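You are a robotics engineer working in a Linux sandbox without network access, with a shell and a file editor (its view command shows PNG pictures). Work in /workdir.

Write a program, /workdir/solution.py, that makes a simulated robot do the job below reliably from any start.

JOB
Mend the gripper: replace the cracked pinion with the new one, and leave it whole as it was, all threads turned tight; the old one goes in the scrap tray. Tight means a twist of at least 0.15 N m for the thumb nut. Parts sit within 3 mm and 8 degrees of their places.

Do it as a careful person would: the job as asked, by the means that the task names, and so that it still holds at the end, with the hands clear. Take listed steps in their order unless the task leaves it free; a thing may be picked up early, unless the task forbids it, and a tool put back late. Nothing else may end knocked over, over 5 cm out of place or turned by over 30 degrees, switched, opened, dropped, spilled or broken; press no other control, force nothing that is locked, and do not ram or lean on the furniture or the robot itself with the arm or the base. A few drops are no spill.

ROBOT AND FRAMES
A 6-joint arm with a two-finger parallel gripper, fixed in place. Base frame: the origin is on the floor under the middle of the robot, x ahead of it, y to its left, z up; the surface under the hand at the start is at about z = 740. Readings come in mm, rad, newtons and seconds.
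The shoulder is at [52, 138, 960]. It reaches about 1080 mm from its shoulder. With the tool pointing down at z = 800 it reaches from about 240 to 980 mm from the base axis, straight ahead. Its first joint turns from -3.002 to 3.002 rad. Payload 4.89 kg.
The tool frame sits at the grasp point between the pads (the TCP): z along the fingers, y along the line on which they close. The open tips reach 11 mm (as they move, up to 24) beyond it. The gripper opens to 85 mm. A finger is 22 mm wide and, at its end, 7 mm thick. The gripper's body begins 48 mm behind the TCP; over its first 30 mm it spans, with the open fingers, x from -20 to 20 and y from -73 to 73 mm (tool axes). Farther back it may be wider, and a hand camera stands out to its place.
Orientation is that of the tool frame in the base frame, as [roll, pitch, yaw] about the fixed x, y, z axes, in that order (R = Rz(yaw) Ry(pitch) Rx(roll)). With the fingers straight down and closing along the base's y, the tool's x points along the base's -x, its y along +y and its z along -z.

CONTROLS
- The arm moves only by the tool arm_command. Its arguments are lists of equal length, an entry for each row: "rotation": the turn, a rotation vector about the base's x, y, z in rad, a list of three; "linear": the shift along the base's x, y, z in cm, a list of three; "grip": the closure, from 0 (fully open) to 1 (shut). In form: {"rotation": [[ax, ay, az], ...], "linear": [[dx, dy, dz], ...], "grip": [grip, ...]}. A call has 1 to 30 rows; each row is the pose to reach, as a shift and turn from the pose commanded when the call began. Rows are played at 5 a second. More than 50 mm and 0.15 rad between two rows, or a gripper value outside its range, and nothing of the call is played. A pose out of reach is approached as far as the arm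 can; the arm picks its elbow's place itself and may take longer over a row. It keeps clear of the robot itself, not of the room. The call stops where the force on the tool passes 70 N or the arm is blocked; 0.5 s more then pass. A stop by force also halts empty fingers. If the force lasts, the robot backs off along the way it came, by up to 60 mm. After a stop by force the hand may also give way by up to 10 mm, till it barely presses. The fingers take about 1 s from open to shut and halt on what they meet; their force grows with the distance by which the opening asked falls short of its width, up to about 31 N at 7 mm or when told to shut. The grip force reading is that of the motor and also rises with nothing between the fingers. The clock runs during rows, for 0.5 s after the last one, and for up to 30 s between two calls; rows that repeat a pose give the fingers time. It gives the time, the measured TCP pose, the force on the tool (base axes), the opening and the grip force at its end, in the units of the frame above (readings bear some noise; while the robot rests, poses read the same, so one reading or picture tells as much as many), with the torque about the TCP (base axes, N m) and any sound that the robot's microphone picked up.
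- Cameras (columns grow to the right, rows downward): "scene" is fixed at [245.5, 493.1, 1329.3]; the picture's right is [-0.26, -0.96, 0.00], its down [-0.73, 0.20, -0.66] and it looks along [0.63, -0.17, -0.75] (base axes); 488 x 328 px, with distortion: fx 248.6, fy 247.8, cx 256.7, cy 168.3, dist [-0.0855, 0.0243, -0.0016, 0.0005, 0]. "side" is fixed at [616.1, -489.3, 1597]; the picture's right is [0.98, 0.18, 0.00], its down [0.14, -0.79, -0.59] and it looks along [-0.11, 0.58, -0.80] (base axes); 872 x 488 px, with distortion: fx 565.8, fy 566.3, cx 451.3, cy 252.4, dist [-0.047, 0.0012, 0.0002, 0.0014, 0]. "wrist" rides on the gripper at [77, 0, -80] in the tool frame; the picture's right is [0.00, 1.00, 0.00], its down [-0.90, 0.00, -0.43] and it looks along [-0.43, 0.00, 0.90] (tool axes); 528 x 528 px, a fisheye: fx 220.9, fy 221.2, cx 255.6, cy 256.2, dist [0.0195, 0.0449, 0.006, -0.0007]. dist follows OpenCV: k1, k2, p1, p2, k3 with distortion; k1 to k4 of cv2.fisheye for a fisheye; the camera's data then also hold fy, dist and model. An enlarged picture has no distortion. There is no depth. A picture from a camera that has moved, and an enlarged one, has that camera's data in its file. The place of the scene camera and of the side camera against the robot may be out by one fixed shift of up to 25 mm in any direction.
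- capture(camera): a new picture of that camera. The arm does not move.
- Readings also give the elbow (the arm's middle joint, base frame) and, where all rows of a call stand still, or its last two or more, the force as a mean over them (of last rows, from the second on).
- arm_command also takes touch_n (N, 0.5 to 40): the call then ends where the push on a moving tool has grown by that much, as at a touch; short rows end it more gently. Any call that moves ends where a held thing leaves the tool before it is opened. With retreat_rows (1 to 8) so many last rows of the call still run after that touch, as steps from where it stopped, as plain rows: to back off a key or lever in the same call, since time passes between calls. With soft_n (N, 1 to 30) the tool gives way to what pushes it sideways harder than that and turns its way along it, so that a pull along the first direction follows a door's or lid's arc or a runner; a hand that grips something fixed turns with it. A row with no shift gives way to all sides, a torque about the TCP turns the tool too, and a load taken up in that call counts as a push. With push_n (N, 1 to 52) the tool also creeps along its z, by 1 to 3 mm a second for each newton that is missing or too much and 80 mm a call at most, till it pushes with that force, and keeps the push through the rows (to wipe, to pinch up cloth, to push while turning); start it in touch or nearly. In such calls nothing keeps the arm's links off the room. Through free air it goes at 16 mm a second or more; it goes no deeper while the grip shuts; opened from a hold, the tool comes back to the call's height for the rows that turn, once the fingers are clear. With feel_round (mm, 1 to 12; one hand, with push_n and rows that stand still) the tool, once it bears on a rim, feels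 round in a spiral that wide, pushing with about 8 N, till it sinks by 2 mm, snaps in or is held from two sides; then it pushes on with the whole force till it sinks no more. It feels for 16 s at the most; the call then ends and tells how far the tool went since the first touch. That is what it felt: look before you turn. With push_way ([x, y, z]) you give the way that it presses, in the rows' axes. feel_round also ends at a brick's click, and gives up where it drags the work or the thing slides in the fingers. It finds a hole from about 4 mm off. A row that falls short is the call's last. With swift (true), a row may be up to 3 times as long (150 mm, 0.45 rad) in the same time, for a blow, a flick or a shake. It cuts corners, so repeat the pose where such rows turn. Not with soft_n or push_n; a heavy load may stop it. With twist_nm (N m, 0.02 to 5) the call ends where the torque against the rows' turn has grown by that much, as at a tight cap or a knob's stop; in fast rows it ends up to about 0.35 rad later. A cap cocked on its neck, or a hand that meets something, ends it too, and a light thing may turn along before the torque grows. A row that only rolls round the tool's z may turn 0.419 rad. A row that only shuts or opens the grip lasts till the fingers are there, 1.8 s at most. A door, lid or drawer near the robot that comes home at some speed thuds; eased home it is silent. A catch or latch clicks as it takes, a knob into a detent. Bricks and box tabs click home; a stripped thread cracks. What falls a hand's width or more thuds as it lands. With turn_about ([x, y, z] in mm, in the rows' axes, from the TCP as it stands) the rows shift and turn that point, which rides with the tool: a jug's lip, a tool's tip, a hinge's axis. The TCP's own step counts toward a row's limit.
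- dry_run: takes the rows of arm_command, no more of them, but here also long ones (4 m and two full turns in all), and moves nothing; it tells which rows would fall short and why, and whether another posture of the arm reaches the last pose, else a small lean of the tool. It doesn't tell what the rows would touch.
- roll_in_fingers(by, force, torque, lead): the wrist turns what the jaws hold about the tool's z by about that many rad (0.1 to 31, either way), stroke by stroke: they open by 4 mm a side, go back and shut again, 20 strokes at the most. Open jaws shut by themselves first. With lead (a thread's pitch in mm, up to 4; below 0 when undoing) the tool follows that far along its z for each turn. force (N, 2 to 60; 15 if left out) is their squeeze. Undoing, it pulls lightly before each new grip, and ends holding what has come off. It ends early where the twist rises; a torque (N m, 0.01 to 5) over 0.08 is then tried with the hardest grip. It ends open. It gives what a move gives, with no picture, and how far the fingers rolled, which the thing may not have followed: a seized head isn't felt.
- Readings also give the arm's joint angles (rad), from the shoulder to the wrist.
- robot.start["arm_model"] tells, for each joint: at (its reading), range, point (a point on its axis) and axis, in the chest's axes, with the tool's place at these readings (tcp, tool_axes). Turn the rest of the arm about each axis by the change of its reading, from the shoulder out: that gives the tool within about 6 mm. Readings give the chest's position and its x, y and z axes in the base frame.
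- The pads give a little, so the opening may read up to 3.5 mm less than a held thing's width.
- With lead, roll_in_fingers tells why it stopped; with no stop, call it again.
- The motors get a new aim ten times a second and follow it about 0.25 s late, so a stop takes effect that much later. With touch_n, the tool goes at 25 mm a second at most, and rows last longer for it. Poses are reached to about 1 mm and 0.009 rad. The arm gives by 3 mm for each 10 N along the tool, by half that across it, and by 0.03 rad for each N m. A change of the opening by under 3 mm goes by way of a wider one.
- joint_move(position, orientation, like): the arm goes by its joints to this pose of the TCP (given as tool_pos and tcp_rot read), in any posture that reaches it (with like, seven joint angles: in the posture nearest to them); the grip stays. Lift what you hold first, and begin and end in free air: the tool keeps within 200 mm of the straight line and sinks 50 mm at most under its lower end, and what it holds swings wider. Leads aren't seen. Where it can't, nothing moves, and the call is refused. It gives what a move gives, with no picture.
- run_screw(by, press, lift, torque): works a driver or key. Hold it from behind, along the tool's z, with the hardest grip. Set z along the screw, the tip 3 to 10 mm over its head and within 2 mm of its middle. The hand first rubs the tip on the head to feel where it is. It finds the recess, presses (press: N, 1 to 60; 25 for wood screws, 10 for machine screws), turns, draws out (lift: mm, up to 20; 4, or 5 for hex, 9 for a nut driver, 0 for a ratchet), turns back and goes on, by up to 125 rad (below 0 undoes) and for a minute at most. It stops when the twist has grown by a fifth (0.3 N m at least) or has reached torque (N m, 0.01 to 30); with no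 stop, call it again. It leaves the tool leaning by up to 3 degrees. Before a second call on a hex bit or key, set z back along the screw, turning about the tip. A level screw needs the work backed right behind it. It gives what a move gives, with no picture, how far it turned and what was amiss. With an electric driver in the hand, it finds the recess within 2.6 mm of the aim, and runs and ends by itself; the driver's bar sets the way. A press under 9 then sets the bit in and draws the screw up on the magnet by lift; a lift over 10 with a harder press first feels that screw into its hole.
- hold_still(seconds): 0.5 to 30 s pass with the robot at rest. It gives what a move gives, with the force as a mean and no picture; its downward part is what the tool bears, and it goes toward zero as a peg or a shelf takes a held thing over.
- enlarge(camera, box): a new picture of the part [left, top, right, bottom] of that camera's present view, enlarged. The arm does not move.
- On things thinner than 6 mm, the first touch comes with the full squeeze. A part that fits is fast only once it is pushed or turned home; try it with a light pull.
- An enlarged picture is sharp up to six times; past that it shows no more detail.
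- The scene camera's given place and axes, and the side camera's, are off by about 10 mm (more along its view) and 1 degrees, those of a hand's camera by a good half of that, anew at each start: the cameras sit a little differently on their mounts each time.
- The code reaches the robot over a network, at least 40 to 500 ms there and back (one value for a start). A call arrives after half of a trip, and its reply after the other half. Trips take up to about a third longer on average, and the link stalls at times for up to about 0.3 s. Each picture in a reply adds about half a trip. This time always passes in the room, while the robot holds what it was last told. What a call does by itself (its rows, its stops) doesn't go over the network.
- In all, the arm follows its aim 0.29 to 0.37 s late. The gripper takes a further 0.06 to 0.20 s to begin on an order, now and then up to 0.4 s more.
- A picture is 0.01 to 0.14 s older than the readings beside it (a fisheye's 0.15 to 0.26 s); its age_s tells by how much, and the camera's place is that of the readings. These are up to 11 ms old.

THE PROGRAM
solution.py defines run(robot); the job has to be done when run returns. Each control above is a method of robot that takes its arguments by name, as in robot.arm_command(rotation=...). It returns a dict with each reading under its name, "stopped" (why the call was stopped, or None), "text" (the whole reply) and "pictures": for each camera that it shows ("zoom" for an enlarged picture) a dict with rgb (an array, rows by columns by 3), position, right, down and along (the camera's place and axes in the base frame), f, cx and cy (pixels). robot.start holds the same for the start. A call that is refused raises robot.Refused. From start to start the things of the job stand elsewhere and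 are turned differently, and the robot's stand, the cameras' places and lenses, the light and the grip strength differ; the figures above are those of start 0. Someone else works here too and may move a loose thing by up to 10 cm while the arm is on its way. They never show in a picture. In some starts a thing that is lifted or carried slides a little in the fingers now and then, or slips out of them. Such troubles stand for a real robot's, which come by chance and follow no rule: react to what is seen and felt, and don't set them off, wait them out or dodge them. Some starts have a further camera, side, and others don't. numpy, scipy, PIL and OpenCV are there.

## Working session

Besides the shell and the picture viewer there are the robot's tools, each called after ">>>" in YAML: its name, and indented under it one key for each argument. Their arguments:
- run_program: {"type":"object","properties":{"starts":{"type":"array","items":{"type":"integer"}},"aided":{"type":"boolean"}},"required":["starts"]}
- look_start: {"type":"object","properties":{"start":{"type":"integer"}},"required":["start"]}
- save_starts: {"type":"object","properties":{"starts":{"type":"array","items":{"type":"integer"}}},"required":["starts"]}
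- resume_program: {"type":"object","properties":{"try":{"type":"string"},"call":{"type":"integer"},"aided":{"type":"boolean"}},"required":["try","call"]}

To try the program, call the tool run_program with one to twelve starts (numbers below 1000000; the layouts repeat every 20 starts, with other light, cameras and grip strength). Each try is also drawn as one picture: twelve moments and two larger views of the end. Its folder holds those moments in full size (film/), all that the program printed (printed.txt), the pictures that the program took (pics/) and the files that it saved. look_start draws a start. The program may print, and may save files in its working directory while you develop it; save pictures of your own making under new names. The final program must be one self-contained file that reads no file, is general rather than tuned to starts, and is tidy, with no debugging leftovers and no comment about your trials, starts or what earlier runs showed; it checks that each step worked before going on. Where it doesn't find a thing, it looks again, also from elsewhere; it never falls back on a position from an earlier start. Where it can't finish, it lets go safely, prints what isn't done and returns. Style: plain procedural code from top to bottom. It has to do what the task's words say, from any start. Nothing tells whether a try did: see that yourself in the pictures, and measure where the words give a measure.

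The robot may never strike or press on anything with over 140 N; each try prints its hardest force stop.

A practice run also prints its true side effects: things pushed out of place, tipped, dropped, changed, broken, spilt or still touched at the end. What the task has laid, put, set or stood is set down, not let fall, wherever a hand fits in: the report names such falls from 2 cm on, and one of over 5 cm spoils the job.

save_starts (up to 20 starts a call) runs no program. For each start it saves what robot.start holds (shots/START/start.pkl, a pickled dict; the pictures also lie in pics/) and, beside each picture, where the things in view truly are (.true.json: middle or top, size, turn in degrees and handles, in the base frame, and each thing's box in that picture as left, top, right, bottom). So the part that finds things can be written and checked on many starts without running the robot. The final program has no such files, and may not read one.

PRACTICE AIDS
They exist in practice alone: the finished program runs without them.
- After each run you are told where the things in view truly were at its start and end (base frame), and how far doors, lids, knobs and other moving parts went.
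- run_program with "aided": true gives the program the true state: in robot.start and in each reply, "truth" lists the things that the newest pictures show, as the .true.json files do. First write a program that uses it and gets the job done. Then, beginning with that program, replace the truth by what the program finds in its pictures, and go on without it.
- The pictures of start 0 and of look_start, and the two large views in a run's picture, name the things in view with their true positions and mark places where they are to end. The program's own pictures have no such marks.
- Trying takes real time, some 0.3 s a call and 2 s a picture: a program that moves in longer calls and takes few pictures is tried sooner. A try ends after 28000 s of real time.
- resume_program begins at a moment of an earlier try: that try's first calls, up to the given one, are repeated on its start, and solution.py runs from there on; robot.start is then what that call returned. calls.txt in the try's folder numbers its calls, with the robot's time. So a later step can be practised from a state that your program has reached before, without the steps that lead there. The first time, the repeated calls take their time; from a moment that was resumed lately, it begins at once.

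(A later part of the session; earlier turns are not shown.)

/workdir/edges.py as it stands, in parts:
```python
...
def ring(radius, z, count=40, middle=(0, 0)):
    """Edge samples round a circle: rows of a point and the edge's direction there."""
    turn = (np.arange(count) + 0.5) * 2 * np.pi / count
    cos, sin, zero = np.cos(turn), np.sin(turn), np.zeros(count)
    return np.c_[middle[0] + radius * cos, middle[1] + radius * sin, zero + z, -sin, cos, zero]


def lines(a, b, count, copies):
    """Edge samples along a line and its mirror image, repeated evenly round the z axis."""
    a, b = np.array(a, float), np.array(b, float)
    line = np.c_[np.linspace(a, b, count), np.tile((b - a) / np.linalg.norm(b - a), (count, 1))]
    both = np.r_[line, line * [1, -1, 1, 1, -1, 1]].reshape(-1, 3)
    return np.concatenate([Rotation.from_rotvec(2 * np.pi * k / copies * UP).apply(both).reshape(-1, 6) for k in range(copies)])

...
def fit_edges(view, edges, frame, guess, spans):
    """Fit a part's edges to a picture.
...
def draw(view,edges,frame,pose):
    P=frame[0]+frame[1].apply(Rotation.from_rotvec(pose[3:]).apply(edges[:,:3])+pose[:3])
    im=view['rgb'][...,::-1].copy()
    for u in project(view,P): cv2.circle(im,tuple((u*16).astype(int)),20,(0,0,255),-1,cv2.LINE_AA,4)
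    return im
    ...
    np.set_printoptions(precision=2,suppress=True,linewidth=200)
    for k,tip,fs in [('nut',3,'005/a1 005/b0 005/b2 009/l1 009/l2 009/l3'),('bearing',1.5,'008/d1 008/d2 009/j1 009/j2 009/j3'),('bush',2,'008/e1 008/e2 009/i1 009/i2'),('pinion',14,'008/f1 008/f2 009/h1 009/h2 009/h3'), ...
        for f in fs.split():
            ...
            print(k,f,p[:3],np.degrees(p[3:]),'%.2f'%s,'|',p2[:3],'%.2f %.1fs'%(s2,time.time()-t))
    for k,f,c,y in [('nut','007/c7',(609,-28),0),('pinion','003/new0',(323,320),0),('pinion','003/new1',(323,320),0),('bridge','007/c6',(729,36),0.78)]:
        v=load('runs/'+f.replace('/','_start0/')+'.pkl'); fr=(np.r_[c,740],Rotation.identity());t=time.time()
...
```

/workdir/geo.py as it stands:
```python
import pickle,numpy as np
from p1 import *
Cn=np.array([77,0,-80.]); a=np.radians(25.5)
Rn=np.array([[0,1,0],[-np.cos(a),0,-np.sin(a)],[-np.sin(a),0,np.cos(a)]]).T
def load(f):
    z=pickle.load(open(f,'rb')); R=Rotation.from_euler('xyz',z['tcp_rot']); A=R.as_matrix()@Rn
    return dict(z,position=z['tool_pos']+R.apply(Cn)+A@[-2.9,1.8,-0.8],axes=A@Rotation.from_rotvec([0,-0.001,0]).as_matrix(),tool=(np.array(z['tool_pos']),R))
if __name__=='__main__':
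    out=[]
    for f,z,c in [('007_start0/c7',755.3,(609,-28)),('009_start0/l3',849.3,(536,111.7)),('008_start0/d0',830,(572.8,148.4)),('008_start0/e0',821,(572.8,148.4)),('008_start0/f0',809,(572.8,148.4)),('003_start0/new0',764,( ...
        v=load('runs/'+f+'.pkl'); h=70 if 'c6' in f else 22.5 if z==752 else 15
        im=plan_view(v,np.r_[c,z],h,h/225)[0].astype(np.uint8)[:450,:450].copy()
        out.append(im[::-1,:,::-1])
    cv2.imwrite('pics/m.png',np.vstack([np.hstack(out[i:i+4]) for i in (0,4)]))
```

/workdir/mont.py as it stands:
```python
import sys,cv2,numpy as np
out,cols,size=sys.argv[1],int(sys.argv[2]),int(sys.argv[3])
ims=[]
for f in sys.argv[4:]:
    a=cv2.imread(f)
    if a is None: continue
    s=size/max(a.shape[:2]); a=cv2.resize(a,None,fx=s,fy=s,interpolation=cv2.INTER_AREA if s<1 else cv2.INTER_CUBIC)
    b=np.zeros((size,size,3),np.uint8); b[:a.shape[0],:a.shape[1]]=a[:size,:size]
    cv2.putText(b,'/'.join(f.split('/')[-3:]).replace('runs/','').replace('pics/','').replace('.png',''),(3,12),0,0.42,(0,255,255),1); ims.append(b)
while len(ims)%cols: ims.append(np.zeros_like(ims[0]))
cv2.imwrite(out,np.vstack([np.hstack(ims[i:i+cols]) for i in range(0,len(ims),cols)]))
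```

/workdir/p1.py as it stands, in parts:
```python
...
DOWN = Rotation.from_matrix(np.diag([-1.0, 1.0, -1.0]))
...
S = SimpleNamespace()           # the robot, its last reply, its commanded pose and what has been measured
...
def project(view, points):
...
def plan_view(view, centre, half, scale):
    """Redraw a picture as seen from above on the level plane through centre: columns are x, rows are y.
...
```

```bash
cd /workdir && cat map0.py lib0.py && cat starts.txt | head -40 && cat solution.py | tail -50 && ls runs/012_start0 runs/012_start0/pics | head -60
```

```text
import pickle,glob,numpy as np
from p1 import *
out=[]
for f in sorted(glob.glob('runs/012*/cal.pkl')):
    d=pickle.load(open(f,'rb')); S.origin=d['origin']; S.heading=d['heading']
    xs,ys=np.meshgrid(np.arange(-560,560,2.4),np.arange(400,-300,-2.4))
    P=S.origin+xs[...,None]*unit(S.heading)+ys[...,None]*unit(S.heading+np.pi/2)
    best=np.full(xs.shape,1e9); M=np.zeros(xs.shape+(3,),np.uint8)
    for v in d['maps']:
        px=project(v,P).astype(np.float32); c=cv2.remap(v['rgb'],px[...,0],px[...,1],1)
        L=(P-v['position'])@v['axes']; seen=(L[...,2]>0.5*np.linalg.norm(L,axis=-1))&(L[...,1]<0.1*L[...,2])
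        dist=np.linalg.norm(P-v['position'],axis=-1)+1e4*~seen
        m=dist<best; M[m]=c[m]*(1-0.5*~seen[m])[:,None]; best=np.minimum(best,dist)
    out.append(M[...,::-1])
cv2.imwrite('pics/m.png',np.vstack([np.hstack(out[i:i+4]) for i in (0,4)]))
import numpy as np, pickle, cv2
from scipy.spatial.transform import Rotation as Ro
class S: pass
st=S()
def init(robot):
    st.robot=robot; st.r=robot.start
    st.p=np.array(st.r['tool_pos'],float); st.R=Ro.from_euler('xyz',st.r['tcp_rot']); st.g=0.0; st.n=0
def down(yaw,pitch=0):
    return Ro.from_euler('z',yaw,degrees=True)*Ro.from_euler('y',pitch,degrees=True)*Ro.from_matrix(np.diag([-1.,1,-1]))
def go(p=None,R=None,g=None,step=40,rstep=0.14,hold=0,**kw):
    p=st.p if p is None else np.array(p,float); R=st.R if R is None else R
    g=st.g if g is None else g
    d=p-st.p; w=(R*st.R.inv()).as_rotvec()
    n=int(max(1,np.ceil(np.linalg.norm(d)/step),np.ceil(np.linalg.norm(w)/rstep)))
    k=0
    while k<n:
        m=min(n-k,30-hold)
        f=[(i+1)/n for i in range(m)]
        if k+m==n: f+= [f[-1]]*hold
        st.r=st.robot.arm_command(rotation=[list(w*a) for a in f],linear=[list(d*a/10) for a in f],grip=[g]*len(f),**kw)
        k+=m
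        if st.r['stopped']: break
    st.g=g
    if st.r['stopped']:
        print('stopped',st.r['stopped'])
        st.p=np.array(st.r['tool_pos'],float); st.R=Ro.from_euler('xyz',st.r['tcp_rot'])
    else: st.p=p; st.R=R
    return st.r
def project(c,P):
    P=np.atleast_2d(P)-c['position']
    X=np.stack([P@c['right'],P@c['down'],P@c['along']],1)
    if c.get('model')=='fisheye':
        r=np.hypot(X[:,0],X[:,1]); t=np.arctan2(r,X[:,2]); k=c['dist']
        td=t*(1+k[0]*t**2+k[1]*t**4+k[2]*t**6+k[3]*t**8)
        u=X[:,:2]*(td/np.maximum(r,1e-9))[:,None]
    else:
        u=X[:,:2]/X[:,2:]
        if 'dist' in c:
            k=c['dist']; r2=(u**2).sum(1); x,y=u.T
            f=1+k[0]*r2+k[1]*r2**2+k[4]*r2**3
            u=np.stack([x*f+2*k[2]*x*y+k[3]*(r2+2*x*x),y*f+k[2]*(r2+2*y*y)+2*k[3]*x*y],1)
    return u*[c['f'],c.get('fy',c['f'])]+[c['cx'],c['cy']]
def wristcam():
    c=dict(st.robot.start['pictures']['wrist']); R=Ro.from_euler('xyz',st.r['tcp_rot'])
    c['position']=np.array(st.r['tool_pos'])+R.apply([77,0,-80]); c['right']=R.apply([0,1,0]); c['down']=R.apply([-.9021,0,-.4315]); c['along']=R.apply([-.4315,0,.9021])
    return c
def zoom(P,rad,name=None,cam='wrist'):
    c=wristcam() if cam=='wrist' else st.robot.start['pictures'][cam]
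    u=project(c,P)[0]; h=max(rad*c['f']/np.linalg.norm(np.array(P)-c['position']),10)
    H,W=c['rgb'].shape[:2]
    box=[int(max(0,u[0]-h)),int(max(0,u[1]-h)),int(min(W,u[0]+h)),int(min(H,u[1]+h))]
    z=st.robot.enlarge(camera=cam,box=box)['pictures']['zoom']
    if name:
        z['tool_pos']=st.r['tool_pos']; z['tcp_rot']=st.r['tcp_rot']; z['box']=box
        pickle.dump(z,open(name+'.pkl','wb')); cv2.imwrite(name+'.png',z['rgb'][...,::-1])
    return z
def look(P,R,dist,ang=0):
    a=np.radians(25.56+ang)
    dirn=R.apply([-np.sin(a),0,np.cos(a)])
    return np.array(P)-dirn*dist-R.apply([77,0,-80])
np.set_printoptions(precision=2,suppress=True,linewidth=200)
CEN=np.array([572.76,148.49,0]); RB=Ro.from_euler('z',-45,degrees=True)
def W(x,y,z): return CEN+RB.apply([x,y,z])
def rep(t,r=None):
    r=r or st.r
    e=np.degrees((Ro.from_euler('xyz',r['tcp_rot'])*down(0).inv()).as_euler('xyz'))
    extra={k:v for k,v in r.items() if k not in ('text','clock','tool_pos','tcp_rot','force','mean force','ft_torque','grip_width','finger_force','joint angles','elbow',"joints allow a turn about the tool's z of",'chest position','chest axes','truth','pictures') and v is not None and not k.startswith('stopped ')}
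    if 'stopped' in extra: extra['stopped']=extra['stopped'][:50]
    print(t,r['clock'],RB.inv().apply(np.array(r['tool_pos'])-CEN),e,'F',r.get('mean force',r['force']),r['ft_torque'],'w',r['grip_width'],r['finger_force'],extra)
def sync():
    st.p=np.array(st.r['tool_pos'],float); st.R=Ro.from_euler('xyz',st.r['tcp_rot'])
def G(w): return float(np.clip(1-w/85,0,1))
def fine(p,R=None,tol=0.4):
    go(p,R)
    for i in range(4):
        e=np.array(p)-st.r['tool_pos']
        if np.abs(e).max()<tol: break
        go(st.p+e*0.8)
def inhand(name,rad=30):
    R=Ro.from_euler('xyz',st.r['tcp_rot'])
    return zoom(np.array(st.r['tool_pos'])+R.apply([0,0,18]),rad,name)
def truth(*names):
    r=st.robot.capture(camera='side')
    for t in r.get('truth',[]):
        if any(n in t['name'] for n in names): print('   T',t['name'],RB.inv().apply(np.array(t.get('centre',t.get('top')))-CEN).round(1),t['size'],t['yaw'],t.get('tilt'),t.get('foot_top_z'))
def spin(ang,dz,g=None,rs=0.4,**kw):
    g=st.g if g is None else g
    n=int(np.ceil(abs(ang)/rs))
    st.r=st.robot.arm_command(rotation=[[0,0,ang*(i+1)/n] for i in range(n)],linear=[[0,0,dz/10*(i+1)/n] for i in range(n)],grip=[g]*n,**kw)
    if st.r['stopped']: sync()
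    else: st.R=Ro.from_rotvec([0,0,ang])*st.R; st.p=st.p+[0,0,dz]
    return st.r
def touch(dz,n=3,step=2,**kw):
    k=int(np.ceil(abs(dz)/step))
    st.r=st.robot.arm_command(rotation=[[0,0,0]]*k,linear=[[0,0,dz/10*(i+1)/k] for i in range(k)],grip=[st.g]*k,touch_n=n,**kw)
    if st.r['stopped']:
        st.p=st.p.copy(); st.p[2]=st.r['tool_pos'][2]
    else: st.p=st.p+[0,0,dz]
    return st.r
def yaw(): return np.degrees((st.R*down(0).inv()).as_euler('xyz')[2])
def setdown(x,y,z,w,yw=45):
    go([st.p[0],st.p[1],905]); go(W(x,y,905),down(yw)); go(W(x,y,z+6),hold=1); touch(-10); rep('set'); go(g=G(w),hold=1); rep('open'); go(W(x,y,905))
def unscrew(y):
    go(W(0,y,900),down(0),G(40)); spin(np.radians(-150),0)
    fine(W(0,y,855.0))
    for i in range(9):
        go(g=1); spin(np.radians(300),300/360); rep(f'turned {i}')
        if i>=6:
            go(st.p+[0,0,2.5],hold=3); rep('  pull')
            if abs(st.r['mean force'][2])<1.5: break
            go(st.p-[0,0,2.5])
        go(g=G(34)); spin(np.radians(-300),0)
    go(st.p+[0,0,20],step=8); spin(np.radians(-105),0)
def view(P,name,rad=30,yw=0,dist=150,ang=-20,pitch=0):
    R=down(yw,pitch); go(look(P,R,dist,ang),R,hold=2); zoom(P,rad,name)
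0 [511.8, 161.5, 1081.9] [-3.141, 0.0, 3.142] ['scene', 'wrist', 'side'] [0.061, -0.063, 0.0, 1.787, 1.724, 1.571, 0.061] [0.0, 0.1, 960.1]
     gripper jaw [552.0, 156.0, 815.0] [112.0, 41.0, 66.0] -45.0
     gripper jaw [594.0, 141.0, 815.0] [112.0, 41.0, 66.0] 135.0
     new pinion [323.0, 320.0, 752.0] [42.0, 42.0, 24.0] -69.0
     bearing bridge [573.0, 148.0, 832.0] [36.0, 132.0, 20.0] -45.0
     thumb nut [536.0, 112.0, 835.0] [26.0, 26.0, 15.0] -45.0
     thumb nut [610.0, 185.0, 835.0] [26.0, 26.0, 15.0] -45.0
     cracked pinion [573.0, 148.0, 797.0] [42.0, 42.0, 24.0] -45.0
     scrap [820.0, -99.0, 744.0] [124.0, 104.0] -48.0
     leaflet [798.0, 355.0, 873.0] [420.0, 193.0, 265.0] -63.0
1 [617.5, -77.8, 1077.1] [3.141, 0.0, 3.141] ['scene', 'wrist', 'side'] [-0.379, 0.14, 0.0, 1.588, 1.73, 1.571, -0.379] [-0.0, -0.0, 959.9]
     gripper jaw [517.0, 262.0, 815.0] [112.0, 41.0, 66.0] -45.0
     gripper jaw [558.0, 247.0, 815.0] [112.0, 41.0, 66.0] 135.0
     new pinion [484.0, 447.0, 752.0] [42.0, 42.0, 24.0] -109.0
     bearing bridge [537.0, 254.0, 832.0] [36.0, 132.0, 20.0] -45.0
     thumb nut [501.0, 218.0, 835.0] [26.0, 26.0, 15.0] -45.0
     thumb nut [574.0, 291.0, 835.0] [26.0, 26.0, 15.0] -45.0
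     cracked pinion [537.0, 254.0, 797.0] [42.0, 42.0, 24.0] -45.0
     scrap [785.0, 7.0, 744.0] [124.0, 104.0] -48.0
     scrap tray [785.0, 7.0, 755.0] [130.0, 110.0, 30.0] -48.0
2 [556.2, -138.8, 1091.3] [3.142, 0.0, 3.141] ['scene', 'wrist', 'side'] [-0.536, 0.021, 0.0, 1.682, 1.703, 1.571, -0.536] [0.1, 0.1, 959.8]
     gripper jaw [623.0, 156.0, 815.0] [112.0, 41.0, 66.0] -45.0
     gripper jaw [664.0, 141.0, 815.0] [112.0, 41.0, 66.0] 135.0
     new pinion [416.0, 362.0, 752.0] [42.0, 42.0, 24.0] -157.0
     bearing bridge [643.0, 148.0, 832.0] [36.0, 132.0, 20.0] -45.0
     thumb nut [607.0, 112.0, 835.0] [26.0, 26.0, 15.0] -45.0
     thumb nut [680.0, 185.0, 835.0] [26.0, 26.0, 15.0] -45.0
     cracked pinion [643.0, 148.0, 797.0] [42.0, 42.0, 24.0] -45.0
     scrap [891.0, -99.0, 744.0] [124.0, 104.0] -48.0
3 [380.1, 413.0, 1118.5] [-3.142, 0.0, 3.141] ['scene', 'wrist', 'side'] [0.653, 0.033, 0.0, 1.6, 1.632, 1.571, 0.653] [0.1, -0.1, 960.0]
     gripper jaw [658.0, 120.0, 815.0] [112.0, 41.0, 66.0] -45.0
     gripper jaw [700.0, 106.0, 815.0] [112.0, 41.0, 66.0] 135.0
     new pinion [386.0, 324.0, 752.0] [42.0, 42.0, 24.0] 114.0
     bearing bridge [679.0, 113.0, 832.0] [36.0, 132.0, 20.0] -45.0
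     thumb nut [642.0, 76.0, 835.0] [26.0, 26.0, 15.0] -45.0
     thumb nut [716.0, 150.0, 835.0] [26.0, 26.0, 15.0] -45.0
     cracked pinion [679.0, 113.0, 797.0] [42.0, 42.0, 24.0] -45.0
     scrap [926.0, -135.0, 744.0] [124.0, 104.0] -48.0
4 [556.6, -66.7, 1122.0] [-3.141, 0.0, -3.141] ['scene', 'wrist', 'side'] [-0.405, -0.021, 0.0, 1.644, 1.625, 1.571, -0.405] [-0.0, -0.1, 959.9]
     gripper jaw [729.0, 191.0, 815.0] [112.0, 41.0, 66.0] -45.0

def blue_places(view):
    """Places with about as much deep blue as the two jaws show, the likeliest first."""
    colours, seen, places = plan_view(view, np.r_[view["position"][:2], TABLE_GUESS + 60], 550, 2.5)
    red, green, blue = colours.transpose(2, 0, 1)
    density = cv2.GaussianBlur((seen & (blue > 1.5 * green + 5) & (blue > 2.2 * red + 5)).astype(np.float32), (0, 0), 22)
    found = []
    while density.max() > 0.015 and len(found) < 3:
        found.append(places.reshape(-1, 3)[density.argmax()])
        density[np.linalg.norm(places - found[-1], axis=-1) < 160] = 0
    return found


def find_gripper():
    high = TABLE_GUESS + 360
    move(np.r_[S.pos[:2], high])
    for reach, bearing in ((680, 0.1), (620, 0.6), (680, -0.4), (820, 0.2), (480, 0.2)):
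        move(reach * unit(bearing) + high * UP, bearing, rest=1)
        for place in blue_places(capture()):
            for yaw in (S.yaw, S.yaw + 0.8):
                move(over(place, high + 80 - place[2], yaw), yaw, rest=1)
                match = match_marks(enlarge(place, 125))
                if match:
                    S.origin = match[0]
                    outward = np.arctan2(S.origin[1], S.origin[0])
                    S.heading = outward - np.pi / 2 + wrap(match[1] - outward + np.pi / 2, np.pi)
                    return
    raise Trouble("the gripper was not found")


def begin(robot):
    S.robot, S.reply, S.yaw, S.grip = robot, robot.start, 0.0, 0.0
    adopt_pose()
    S.origin, S.camera_error = TABLE_GUESS * UP, np.zeros(6)
    pos, rot = tool_pose()
    place, axes = corrected(robot.start["pictures"]["wrist"])["given"]
    S.mount = (rot.inv().apply(place - pos), rot.inv().as_matrix() @ axes)
import pickle
def run(robot):
    begin(robot); move(lean=[0,0,0])
    find_gripper(); print(S.origin,np.degrees(S.heading))
    out={'origin':S.origin,'heading':S.heading,'views':[],'maps':[]}
    f=S.heading+np.pi/2
    for x in (0,-230,230):
        move(over(work(x,-20,0),440,f),f,rest=1); out['maps'].append(capture())
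    move(over(work(0,0,0),440,f),f)
    for yaw,h,tilt in [(1.57,190,0),(0.78,230,0),(0,190,0),(0,220,0.4),(-0.78,190,0),(-0.78,300,0),(-1.57,190,0),(-1.57,220,0.4),(-2.36,230,0),(-3.0,190,0)]:
        lean=-tilt*unit(f+yaw+np.pi/2)
        move(over(work(0,0,55),h,f+yaw,lean),f+yaw,lean,rest=3); out['views'].append(enlarge(work(0,0,55),90))
    pickle.dump(out,open('cal.pkl','wb'))
runs/012_start0:
cal.pkl
calls.txt
film
film.png
pics
printed.txt
solution.py

runs/012_start0/pics:
000_scene.json
000_scene.png
000_side.json
000_side.png
000_wrist.json
000_wrist.png
004_wrist.json
004_wrist.png
007_zoom.json
007_zoom.png
009_wrist.json
009_wrist.png
011_wrist.json
011_wrist.png
014_wrist.json
014_wrist.png
018_zoom.json
018_zoom.png
021_zoom.json
021_zoom.png
023_zoom.json
023_zoom.png
026_zoom.json
026_zoom.png
028_zoom.json
028_zoom.png
031_zoom.json
031_zoom.png
033_zoom.json
033_zoom.png
036_zoom.json
036_zoom.png
038_zoom.json
038_zoom.png
041_zoom.json
041_zoom.png
```

View /workdir/start0/pics/000_side.png

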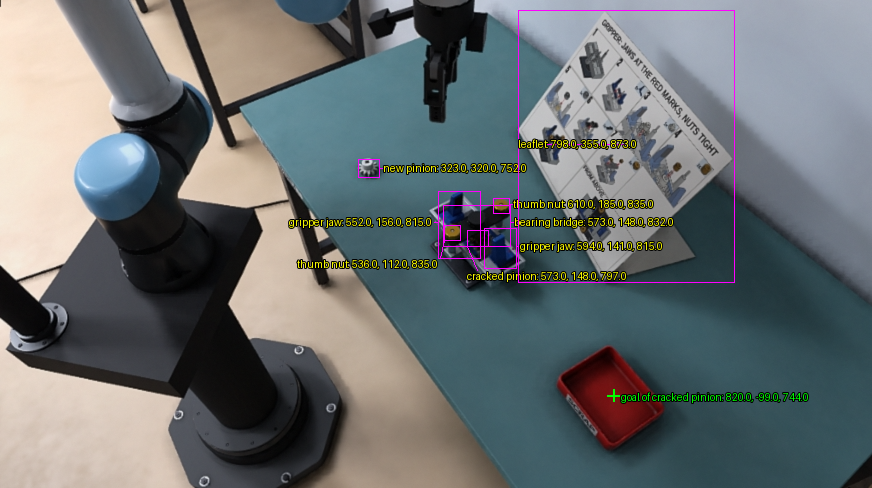

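```bash
cd /workdir && ls runs/003_start0 runs/008_start0 runs/009_start0 | tr '\n' ' ' && python mont.py pics/m.png 3 528 runs/003_start0/new0.png runs/003_start0/new1.png runs/008_start0/f1.png runs/009_start0/h1.png runs/009_start0/h2.png runs/009_start0/h3.png
```

```text
runs/003_start0: calls.txt film film.png leaf.pkl leaf.png leaf0.pkl leaf0.png leaf1.pkl leaf1.png leaf2.pkl leaf2.png leaf3.pkl leaf3.png leaf4.pkl leaf4.png leaf5.pkl leaf5.png new0.pkl new0.png new1.pkl new1.png obl0.pkl obl0.png obl0z.pkl obl0z.png obl1.pkl obl1.png obl1z.pkl obl1z.png pics printed.txt solution.py top0.pkl top0.png top1.pkl top1.png top2.pkl top2.png top3.pkl top3.png top4.pkl top4.png  runs/008_start0: calls.txt d0.pkl d0.png d1.pkl d1.png d2.pkl d2.png e0.pkl e0.png e1.pkl e1.png e2.pkl e2.png f0.pkl f0.png f1.pkl f1.png f2.pkl f2.png film film.png g0.pkl g0.png g1.pkl g1.png g2.pkl g2.png g3.pkl g3.png pics printed.txt solution.py  runs/009_start0: calls.txt film film.png h1.pkl h1.png h2.pkl h2.png h3.pkl h3.png i1.pkl i1.png i2.pkl i2.png i3.pkl i3.png j1.pkl j1.png j2.pkl j2.png j3.pkl j3.png k1.pkl k1.png k2.pkl k2.png k3.pkl k3.png l1.pkl l1.png l2.pkl l2.png l3.pkl l3.png pics printed.txt solution.py 
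```

View /workdir/pics/m.png

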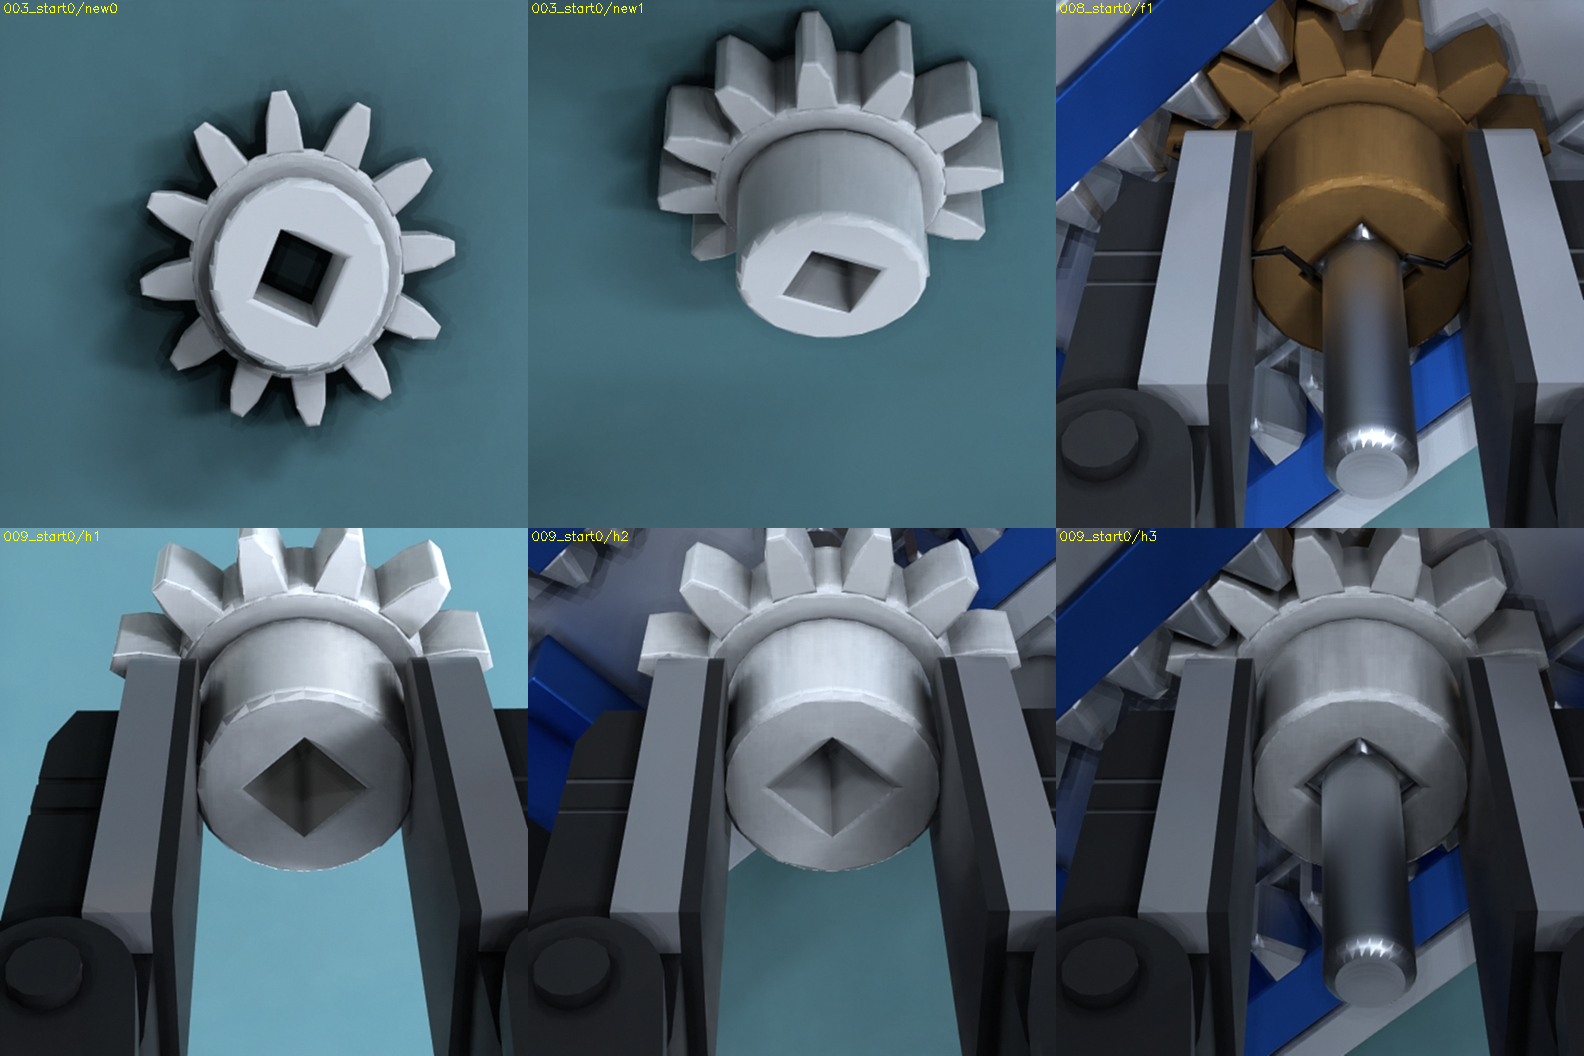

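```bash
cd /workdir && cat > t.py <<'E'
from edges import *
from geo import load
np.set_printoptions(precision=2,suppress=True,linewidth=200)
v0=load('runs/003_start0/new0.pkl'); v1=load('runs/003_start0/new1.pkl')
def tri(a,b):
    def res(P): return np.r_[project(v0,P)-a,project(v1,P)-b]
    s=least_squares(res,[323,320,750.]); return s.x,s.fun
# square corners
for a,b in [((281,229),(812-528,251)),((352,255),(887-528,268)),((318,328),(852-528,313)),((246,301),(778-528,295))]: print(tri(a,b))
for z in (748,749,750,751,752):
    im=plan_view(v1,np.r_[323,320,z],25,25/260)[0].astype(np.uint8)[:520,:520]; cv2.imwrite(f'pics/a{z}.png',im[::-1,:,::-1])
    im0=plan_view(v0,np.r_[323,320,z],25,25/260)[0].astype(np.uint8)[:520,:520]; cv2.imwrite(f'pics/b{z}.png',(im0[::-1,:,::-1]*0.5+im[::-1,:,::-1]*0.5).astype(np.uint8))
E
python t.py; python mont.py pics/m.png 3 520 pics/b748.png pics/b749.png pics/b750.png pics/b751.png pics/b752.png pics/a750.png
```

```text
(array([319.82, 315.12, 764.64]), array([ 0.93, -0.  , -0.87, -0.  ]))
(array([315.86, 323.22, 764.7 ]), array([ 0.7 ,  0.  , -0.66, -0.02]))
(array([324.56, 326.45, 764.57]), array([ 1.62,  0.  , -1.54, -0.03]))
(array([328.5 , 318.02, 764.4 ]), array([ 2.52, -0.01, -2.39,  0.02]))
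```

View /workdir/pics/m.png

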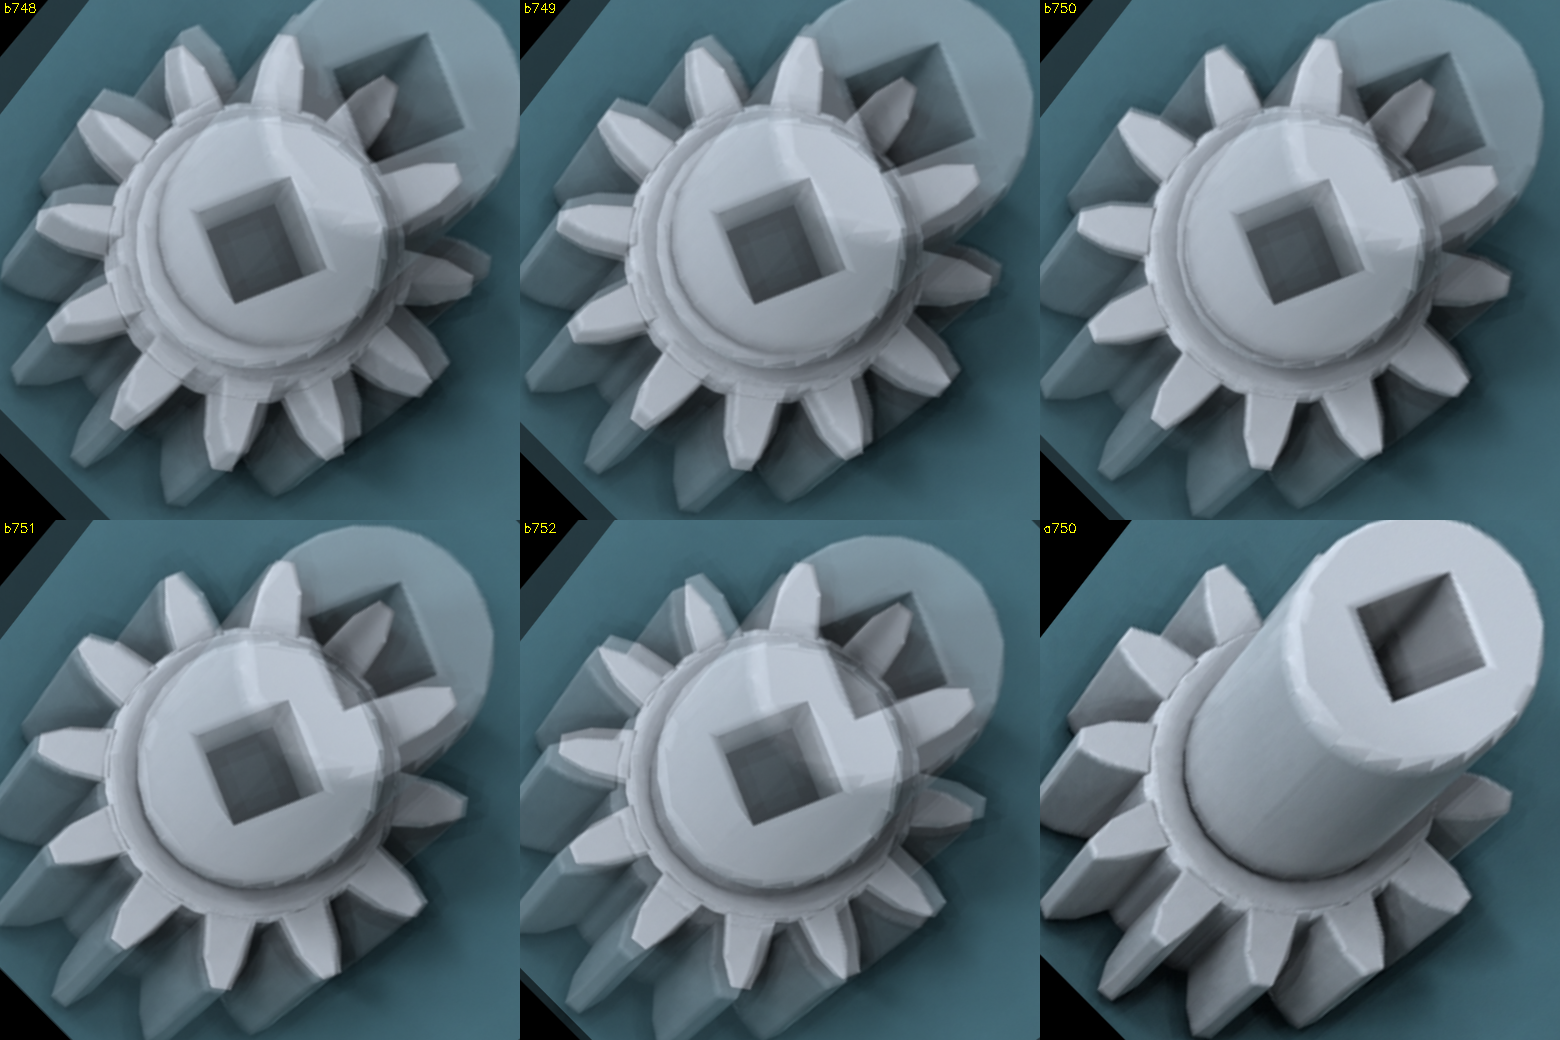

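```bash
cd /workdir && cat > t.py <<'E'
from edges import *
from geo import load
np.set_printoptions(precision=2,suppress=True,linewidth=200)
def model(sq=4.6,rh=11,zh=23.4,w0=2.35,w1=2.0,w2=0.9,rd=14,rb=11,zt=10):
    return np.r_[lines((sq,0.4,24),(sq,4,24),6,4),ring(rh,zh,40),lines((15,w0,zt),(17.5,w1+0.05,zt),2,12),lines((18.5,w1+(w2-w1)/6,zt),(20.4,w1+(w2-w1)*0.8,zt),2,12),ring(rd,zt,24),ring(rb,zt,24)]
E=model()
out=[]
for f in '008/f1 008/f2 009/h1 009/h2 009/h3'.split():
    v=load('runs/'+f.replace('/','_start0/')+'.pkl'); fr=(v['tool'][0],v['tool'][1]*DOWN)
    g=[0,0,-24-14,0,0,np.pi/4]
    # visible part only
    P=Rotation.from_rotvec(g[3:]).apply(E[:,:3]); vis=(E[:,2]>20)|(P[:,0]<-4)
    p,s=fit_edges(v,E[vis],fr,g,[6,0.6,6,0,0.15,0.1]); p2,s2=fit_edges(v,E[vis],fr,g,[6,0.6,6,0,0,0.1])
    print(f,p[:3],np.degrees(p[3:]),'%.2f'%s,'|',p2[:3],np.degrees(p2[5]),'%.2f'%s2)
    out.append(draw(v,E[vis],fr,p2))
for f in ['003/new0','003/new1']:
    v=load('runs/'+f.replace('/','_start0/')+'.pkl'); fr=(np.r_[323,320,740],Rotation.identity())
    p,s=fit_edges(v,E,fr,[0,0,0,0,0,0],[4,4,0,0,0,0.8]); print(f,p[:3],np.degrees(p[3:]),'%.2f'%s); out.append(draw(v,E,fr,p))
out=[cv2.resize(o,(528,528)) for o in out]
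cv2.imwrite('pics/m.png',np.vstack([np.hstack(out[1:4]),np.hstack(out[4:7])]))
E
python t.py
```

```text
008/f1 [  1.17   0.55 -37.5 ] [ 0.    0.23 45.02] 0.47 | [  0.45   0.58 -36.6 ] 45.13344410421808 0.46
008/f2 [  0.57   0.68 -36.49] [ 0.   -0.79 45.53] 0.51 | [  0.55   0.6  -36.82] 45.337770649901415 0.51
009/h1 [  1.24   0.52 -40.02] [ 0.    1.65 45.7 ] 0.51 | [  1.12   0.72 -39.32] 46.10565850905497 0.50
009/h2 [  1.3    0.73 -39.52] [ 0.   -1.02 45.88] 0.52 | [  0.98   0.59 -39.49] 45.69239501176176 0.51
009/h3 [  0.62   0.29 -39.79] [ 0.    1.61 45.11] 0.51 | [  0.86   0.53 -39.3 ] 45.382375702615924 0.51
003/new0 [-0.8   0.51  0.  ] [ 0.    0.   21.43] 0.66
003/new1 [-0.63  1.09  0.  ] [ 0.   0.  21.7] 0.49
```

View /workdir/pics/m.png

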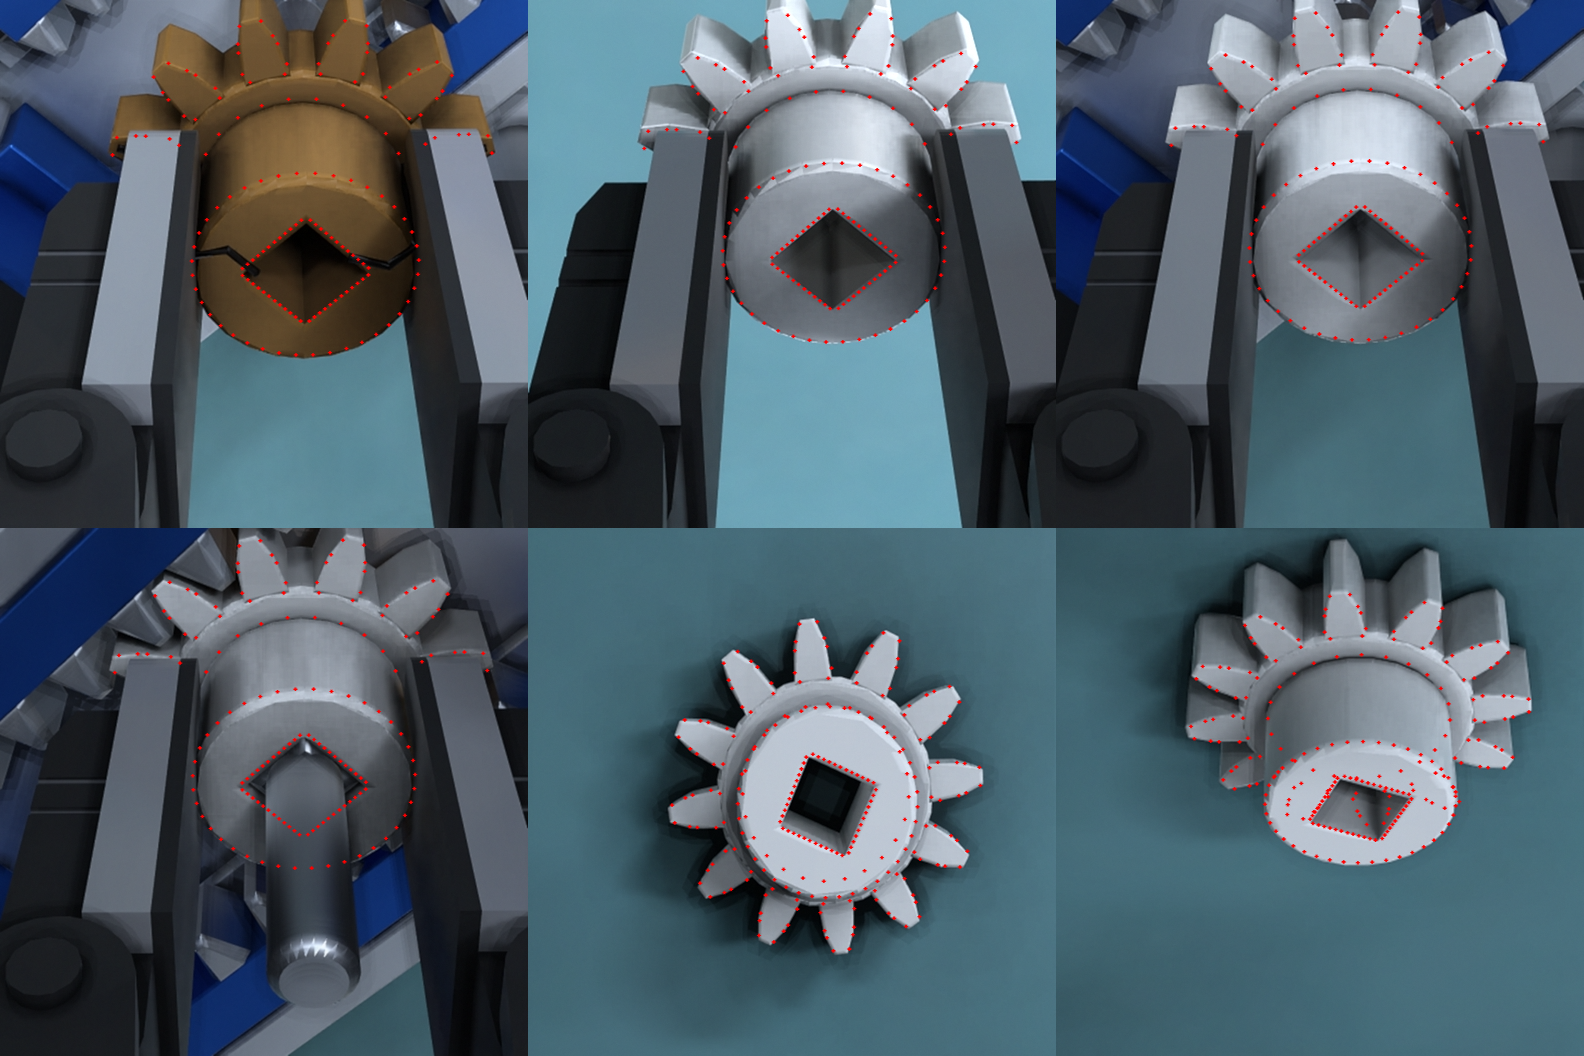

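```bash
cd /workdir && cat > t.py <<'E'
import json,glob,numpy as np,re
from scipy.spatial.transform import Rotation as Ro
R=Ro.from_euler('z',45,degrees=True)
for s in range(20):
    T={}
    for f in glob.glob(f'shots/{s}/**/*.true.json',recursive=True):
        d=json.load(open(f)); d=d if isinstance(d,list) else d.get('things',d)
        for t in d: T[t['name']]=t
    g=lambda n: np.array(T[n].get('centre',T[n].get('top')))
    c=g('cracked pinion') if 'cracked pinion' in T else g('bearing bridge')
    L=lambda n: R.apply(g(n)-c)[:2].round()
    o=f"{s} c{c[:2]} pin{L('new pinion') if 'new pinion' in T else None} r{np.hypot(*g('new pinion')[:2]):.0f} tray{L('scrap') if 'scrap' in T else None}"
    if 'leaflet' in T:
        l=L('leaflet'); y=np.radians(T['leaflet']['yaw']+45); u=np.array([np.cos(y),np.sin(y)]); v=np.array([-u[1],u[0]])
        q=lambda p:(round((p-l)@u),round((p-l)@v))
        o+=f" leaf{l} {T['leaflet']['yaw']+45} {T['leaflet']['size']} nut in leaf frame {q(np.array([0,52]))} pin {q(L('new pinion'))}"
    print(o, [k for k in T if k not in ('gripper jaw','new pinion','bearing bridge','thumb nut','cracked pinion','scrap','leaflet','scrap tray')])
E
python t.py
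cat > t2.py <<'E'
import pickle,glob,numpy as np
from p1 import *
out=[]
for f in sorted(glob.glob('runs/012*/cal.pkl')):
    d=pickle.load(open(f,'rb')); S.origin=d['origin']; S.heading=d['heading']
    v=d['maps'][0]
    col,seen,pl=plan_view(v,S.origin,400,2)
    lg=np.log(cv2.GaussianBlur(col,(0,0),0.8)+6); ch=lg[...,[0,2]]-lg[...,[1]]
    ref=np.median(ch[seen&(np.linalg.norm(pl-S.origin,axis=-1)<250)],0)
    dist=np.linalg.norm(ch-ref,axis=-1); print(f,ref.round(2))
    a=col.astype(np.uint8)[::-1,:,::-1]; b=cv2.applyColorMap((np.clip(dist/0.4,0,1)*255*seen).astype(np.uint8),cv2.COLORMAP_JET)[::-1]
    out+= [a,b]
cv2.imwrite('pics/m.png',np.vstack([np.hstack(out[i:i+4]) for i in (0,4,8,12)]))
E
python t2.py
```

```text
0 c[573. 148.] pin[-298.  -55.] r455 tray[349.   0.] leaf[ 13. 305.] -18.0 [420.0, 193.0, 265.0] nut in leaf frame (66, -245) pin (-185, -438) []
1 c[537. 254.] pin[-174.   99.] r659 tray[350.   1.] []
2 c[643. 148.] pin[-312.   -9.] r551 tray[350.   1.] []
3 c[679. 113.] pin[-356.  -58.] r504 tray[350.  -1.] []
4 c[750. 184.] pin[-168.  106.] r801 tray[350.  -1.] []
5 c[608. 113.] pin[-179.    2.] r540 tray[351.   0.] []
6 c[679. 113.] pin[-248.   97.] r674 tray[350.  -1.] []
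7 c[502. 219.] pin[-224.   22.] r532 tray[350.   1.] []
8 c[679. 184.] pin[-166.   37.] r673 tray[350.  -1.] []
9 c[537. 113.] pin[-350.    6.] r469 tray[351.   0.] []
10 c[643. 148.] pin[-190.  -82.] r504 tray[350.   1.] []
11 c[608. 254.] pin[-250.  -54.] r556 tray[350.   1.] []
12 c[573. 219.] pin[-158.  -80.] r489 tray[349.   0.] []
13 c[573. 219.] pin[-149.   13.] r582 tray[349.   0.] []
14 c[502. 148.] pin[-136. -138.] r341 tray[350.   1.] []
15 c[643. 219.] pin[-187.   43.] r662 tray[350.   1.] []
16 c[608. 113.] pin[-103.  142.] r697 tray[351.   0.] leaf[132. 313.] -8.0 [420.0, 193.0, 265.0] nut in leaf frame (-94, -277) pin (-209, -202) []
17 c[608. 254.] pin[  61. -150.] r555 tray[350.   1.] []
18 c[644. 290.] pin[-141.   16.] r686 tray[350.  -1.] []
19 c[537. 254.] pin[-156.  -28.] r534 tray[350.   1.] leaf[138. 267.] 11.0 [420.0, 193.0, 265.0] nut in leaf frame (-176, -185) pin (-345, -233) []
runs/012_start0/cal.pkl [-0.37  0.1 ]
runs/012_start1/cal.pkl [-0.3   0.02]
runs/012_start13/cal.pkl [-0.34  0.04]
runs/012_start14/cal.pkl [-0.31  0.03]
runs/012_start16/cal.pkl [-0.39  0.07]
runs/012_start17/cal.pkl [-0.31  0.06]
runs/012_start4/cal.pkl [-0.33  0.03]
runs/012_start9/cal.pkl [-0.3  0. ]
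```

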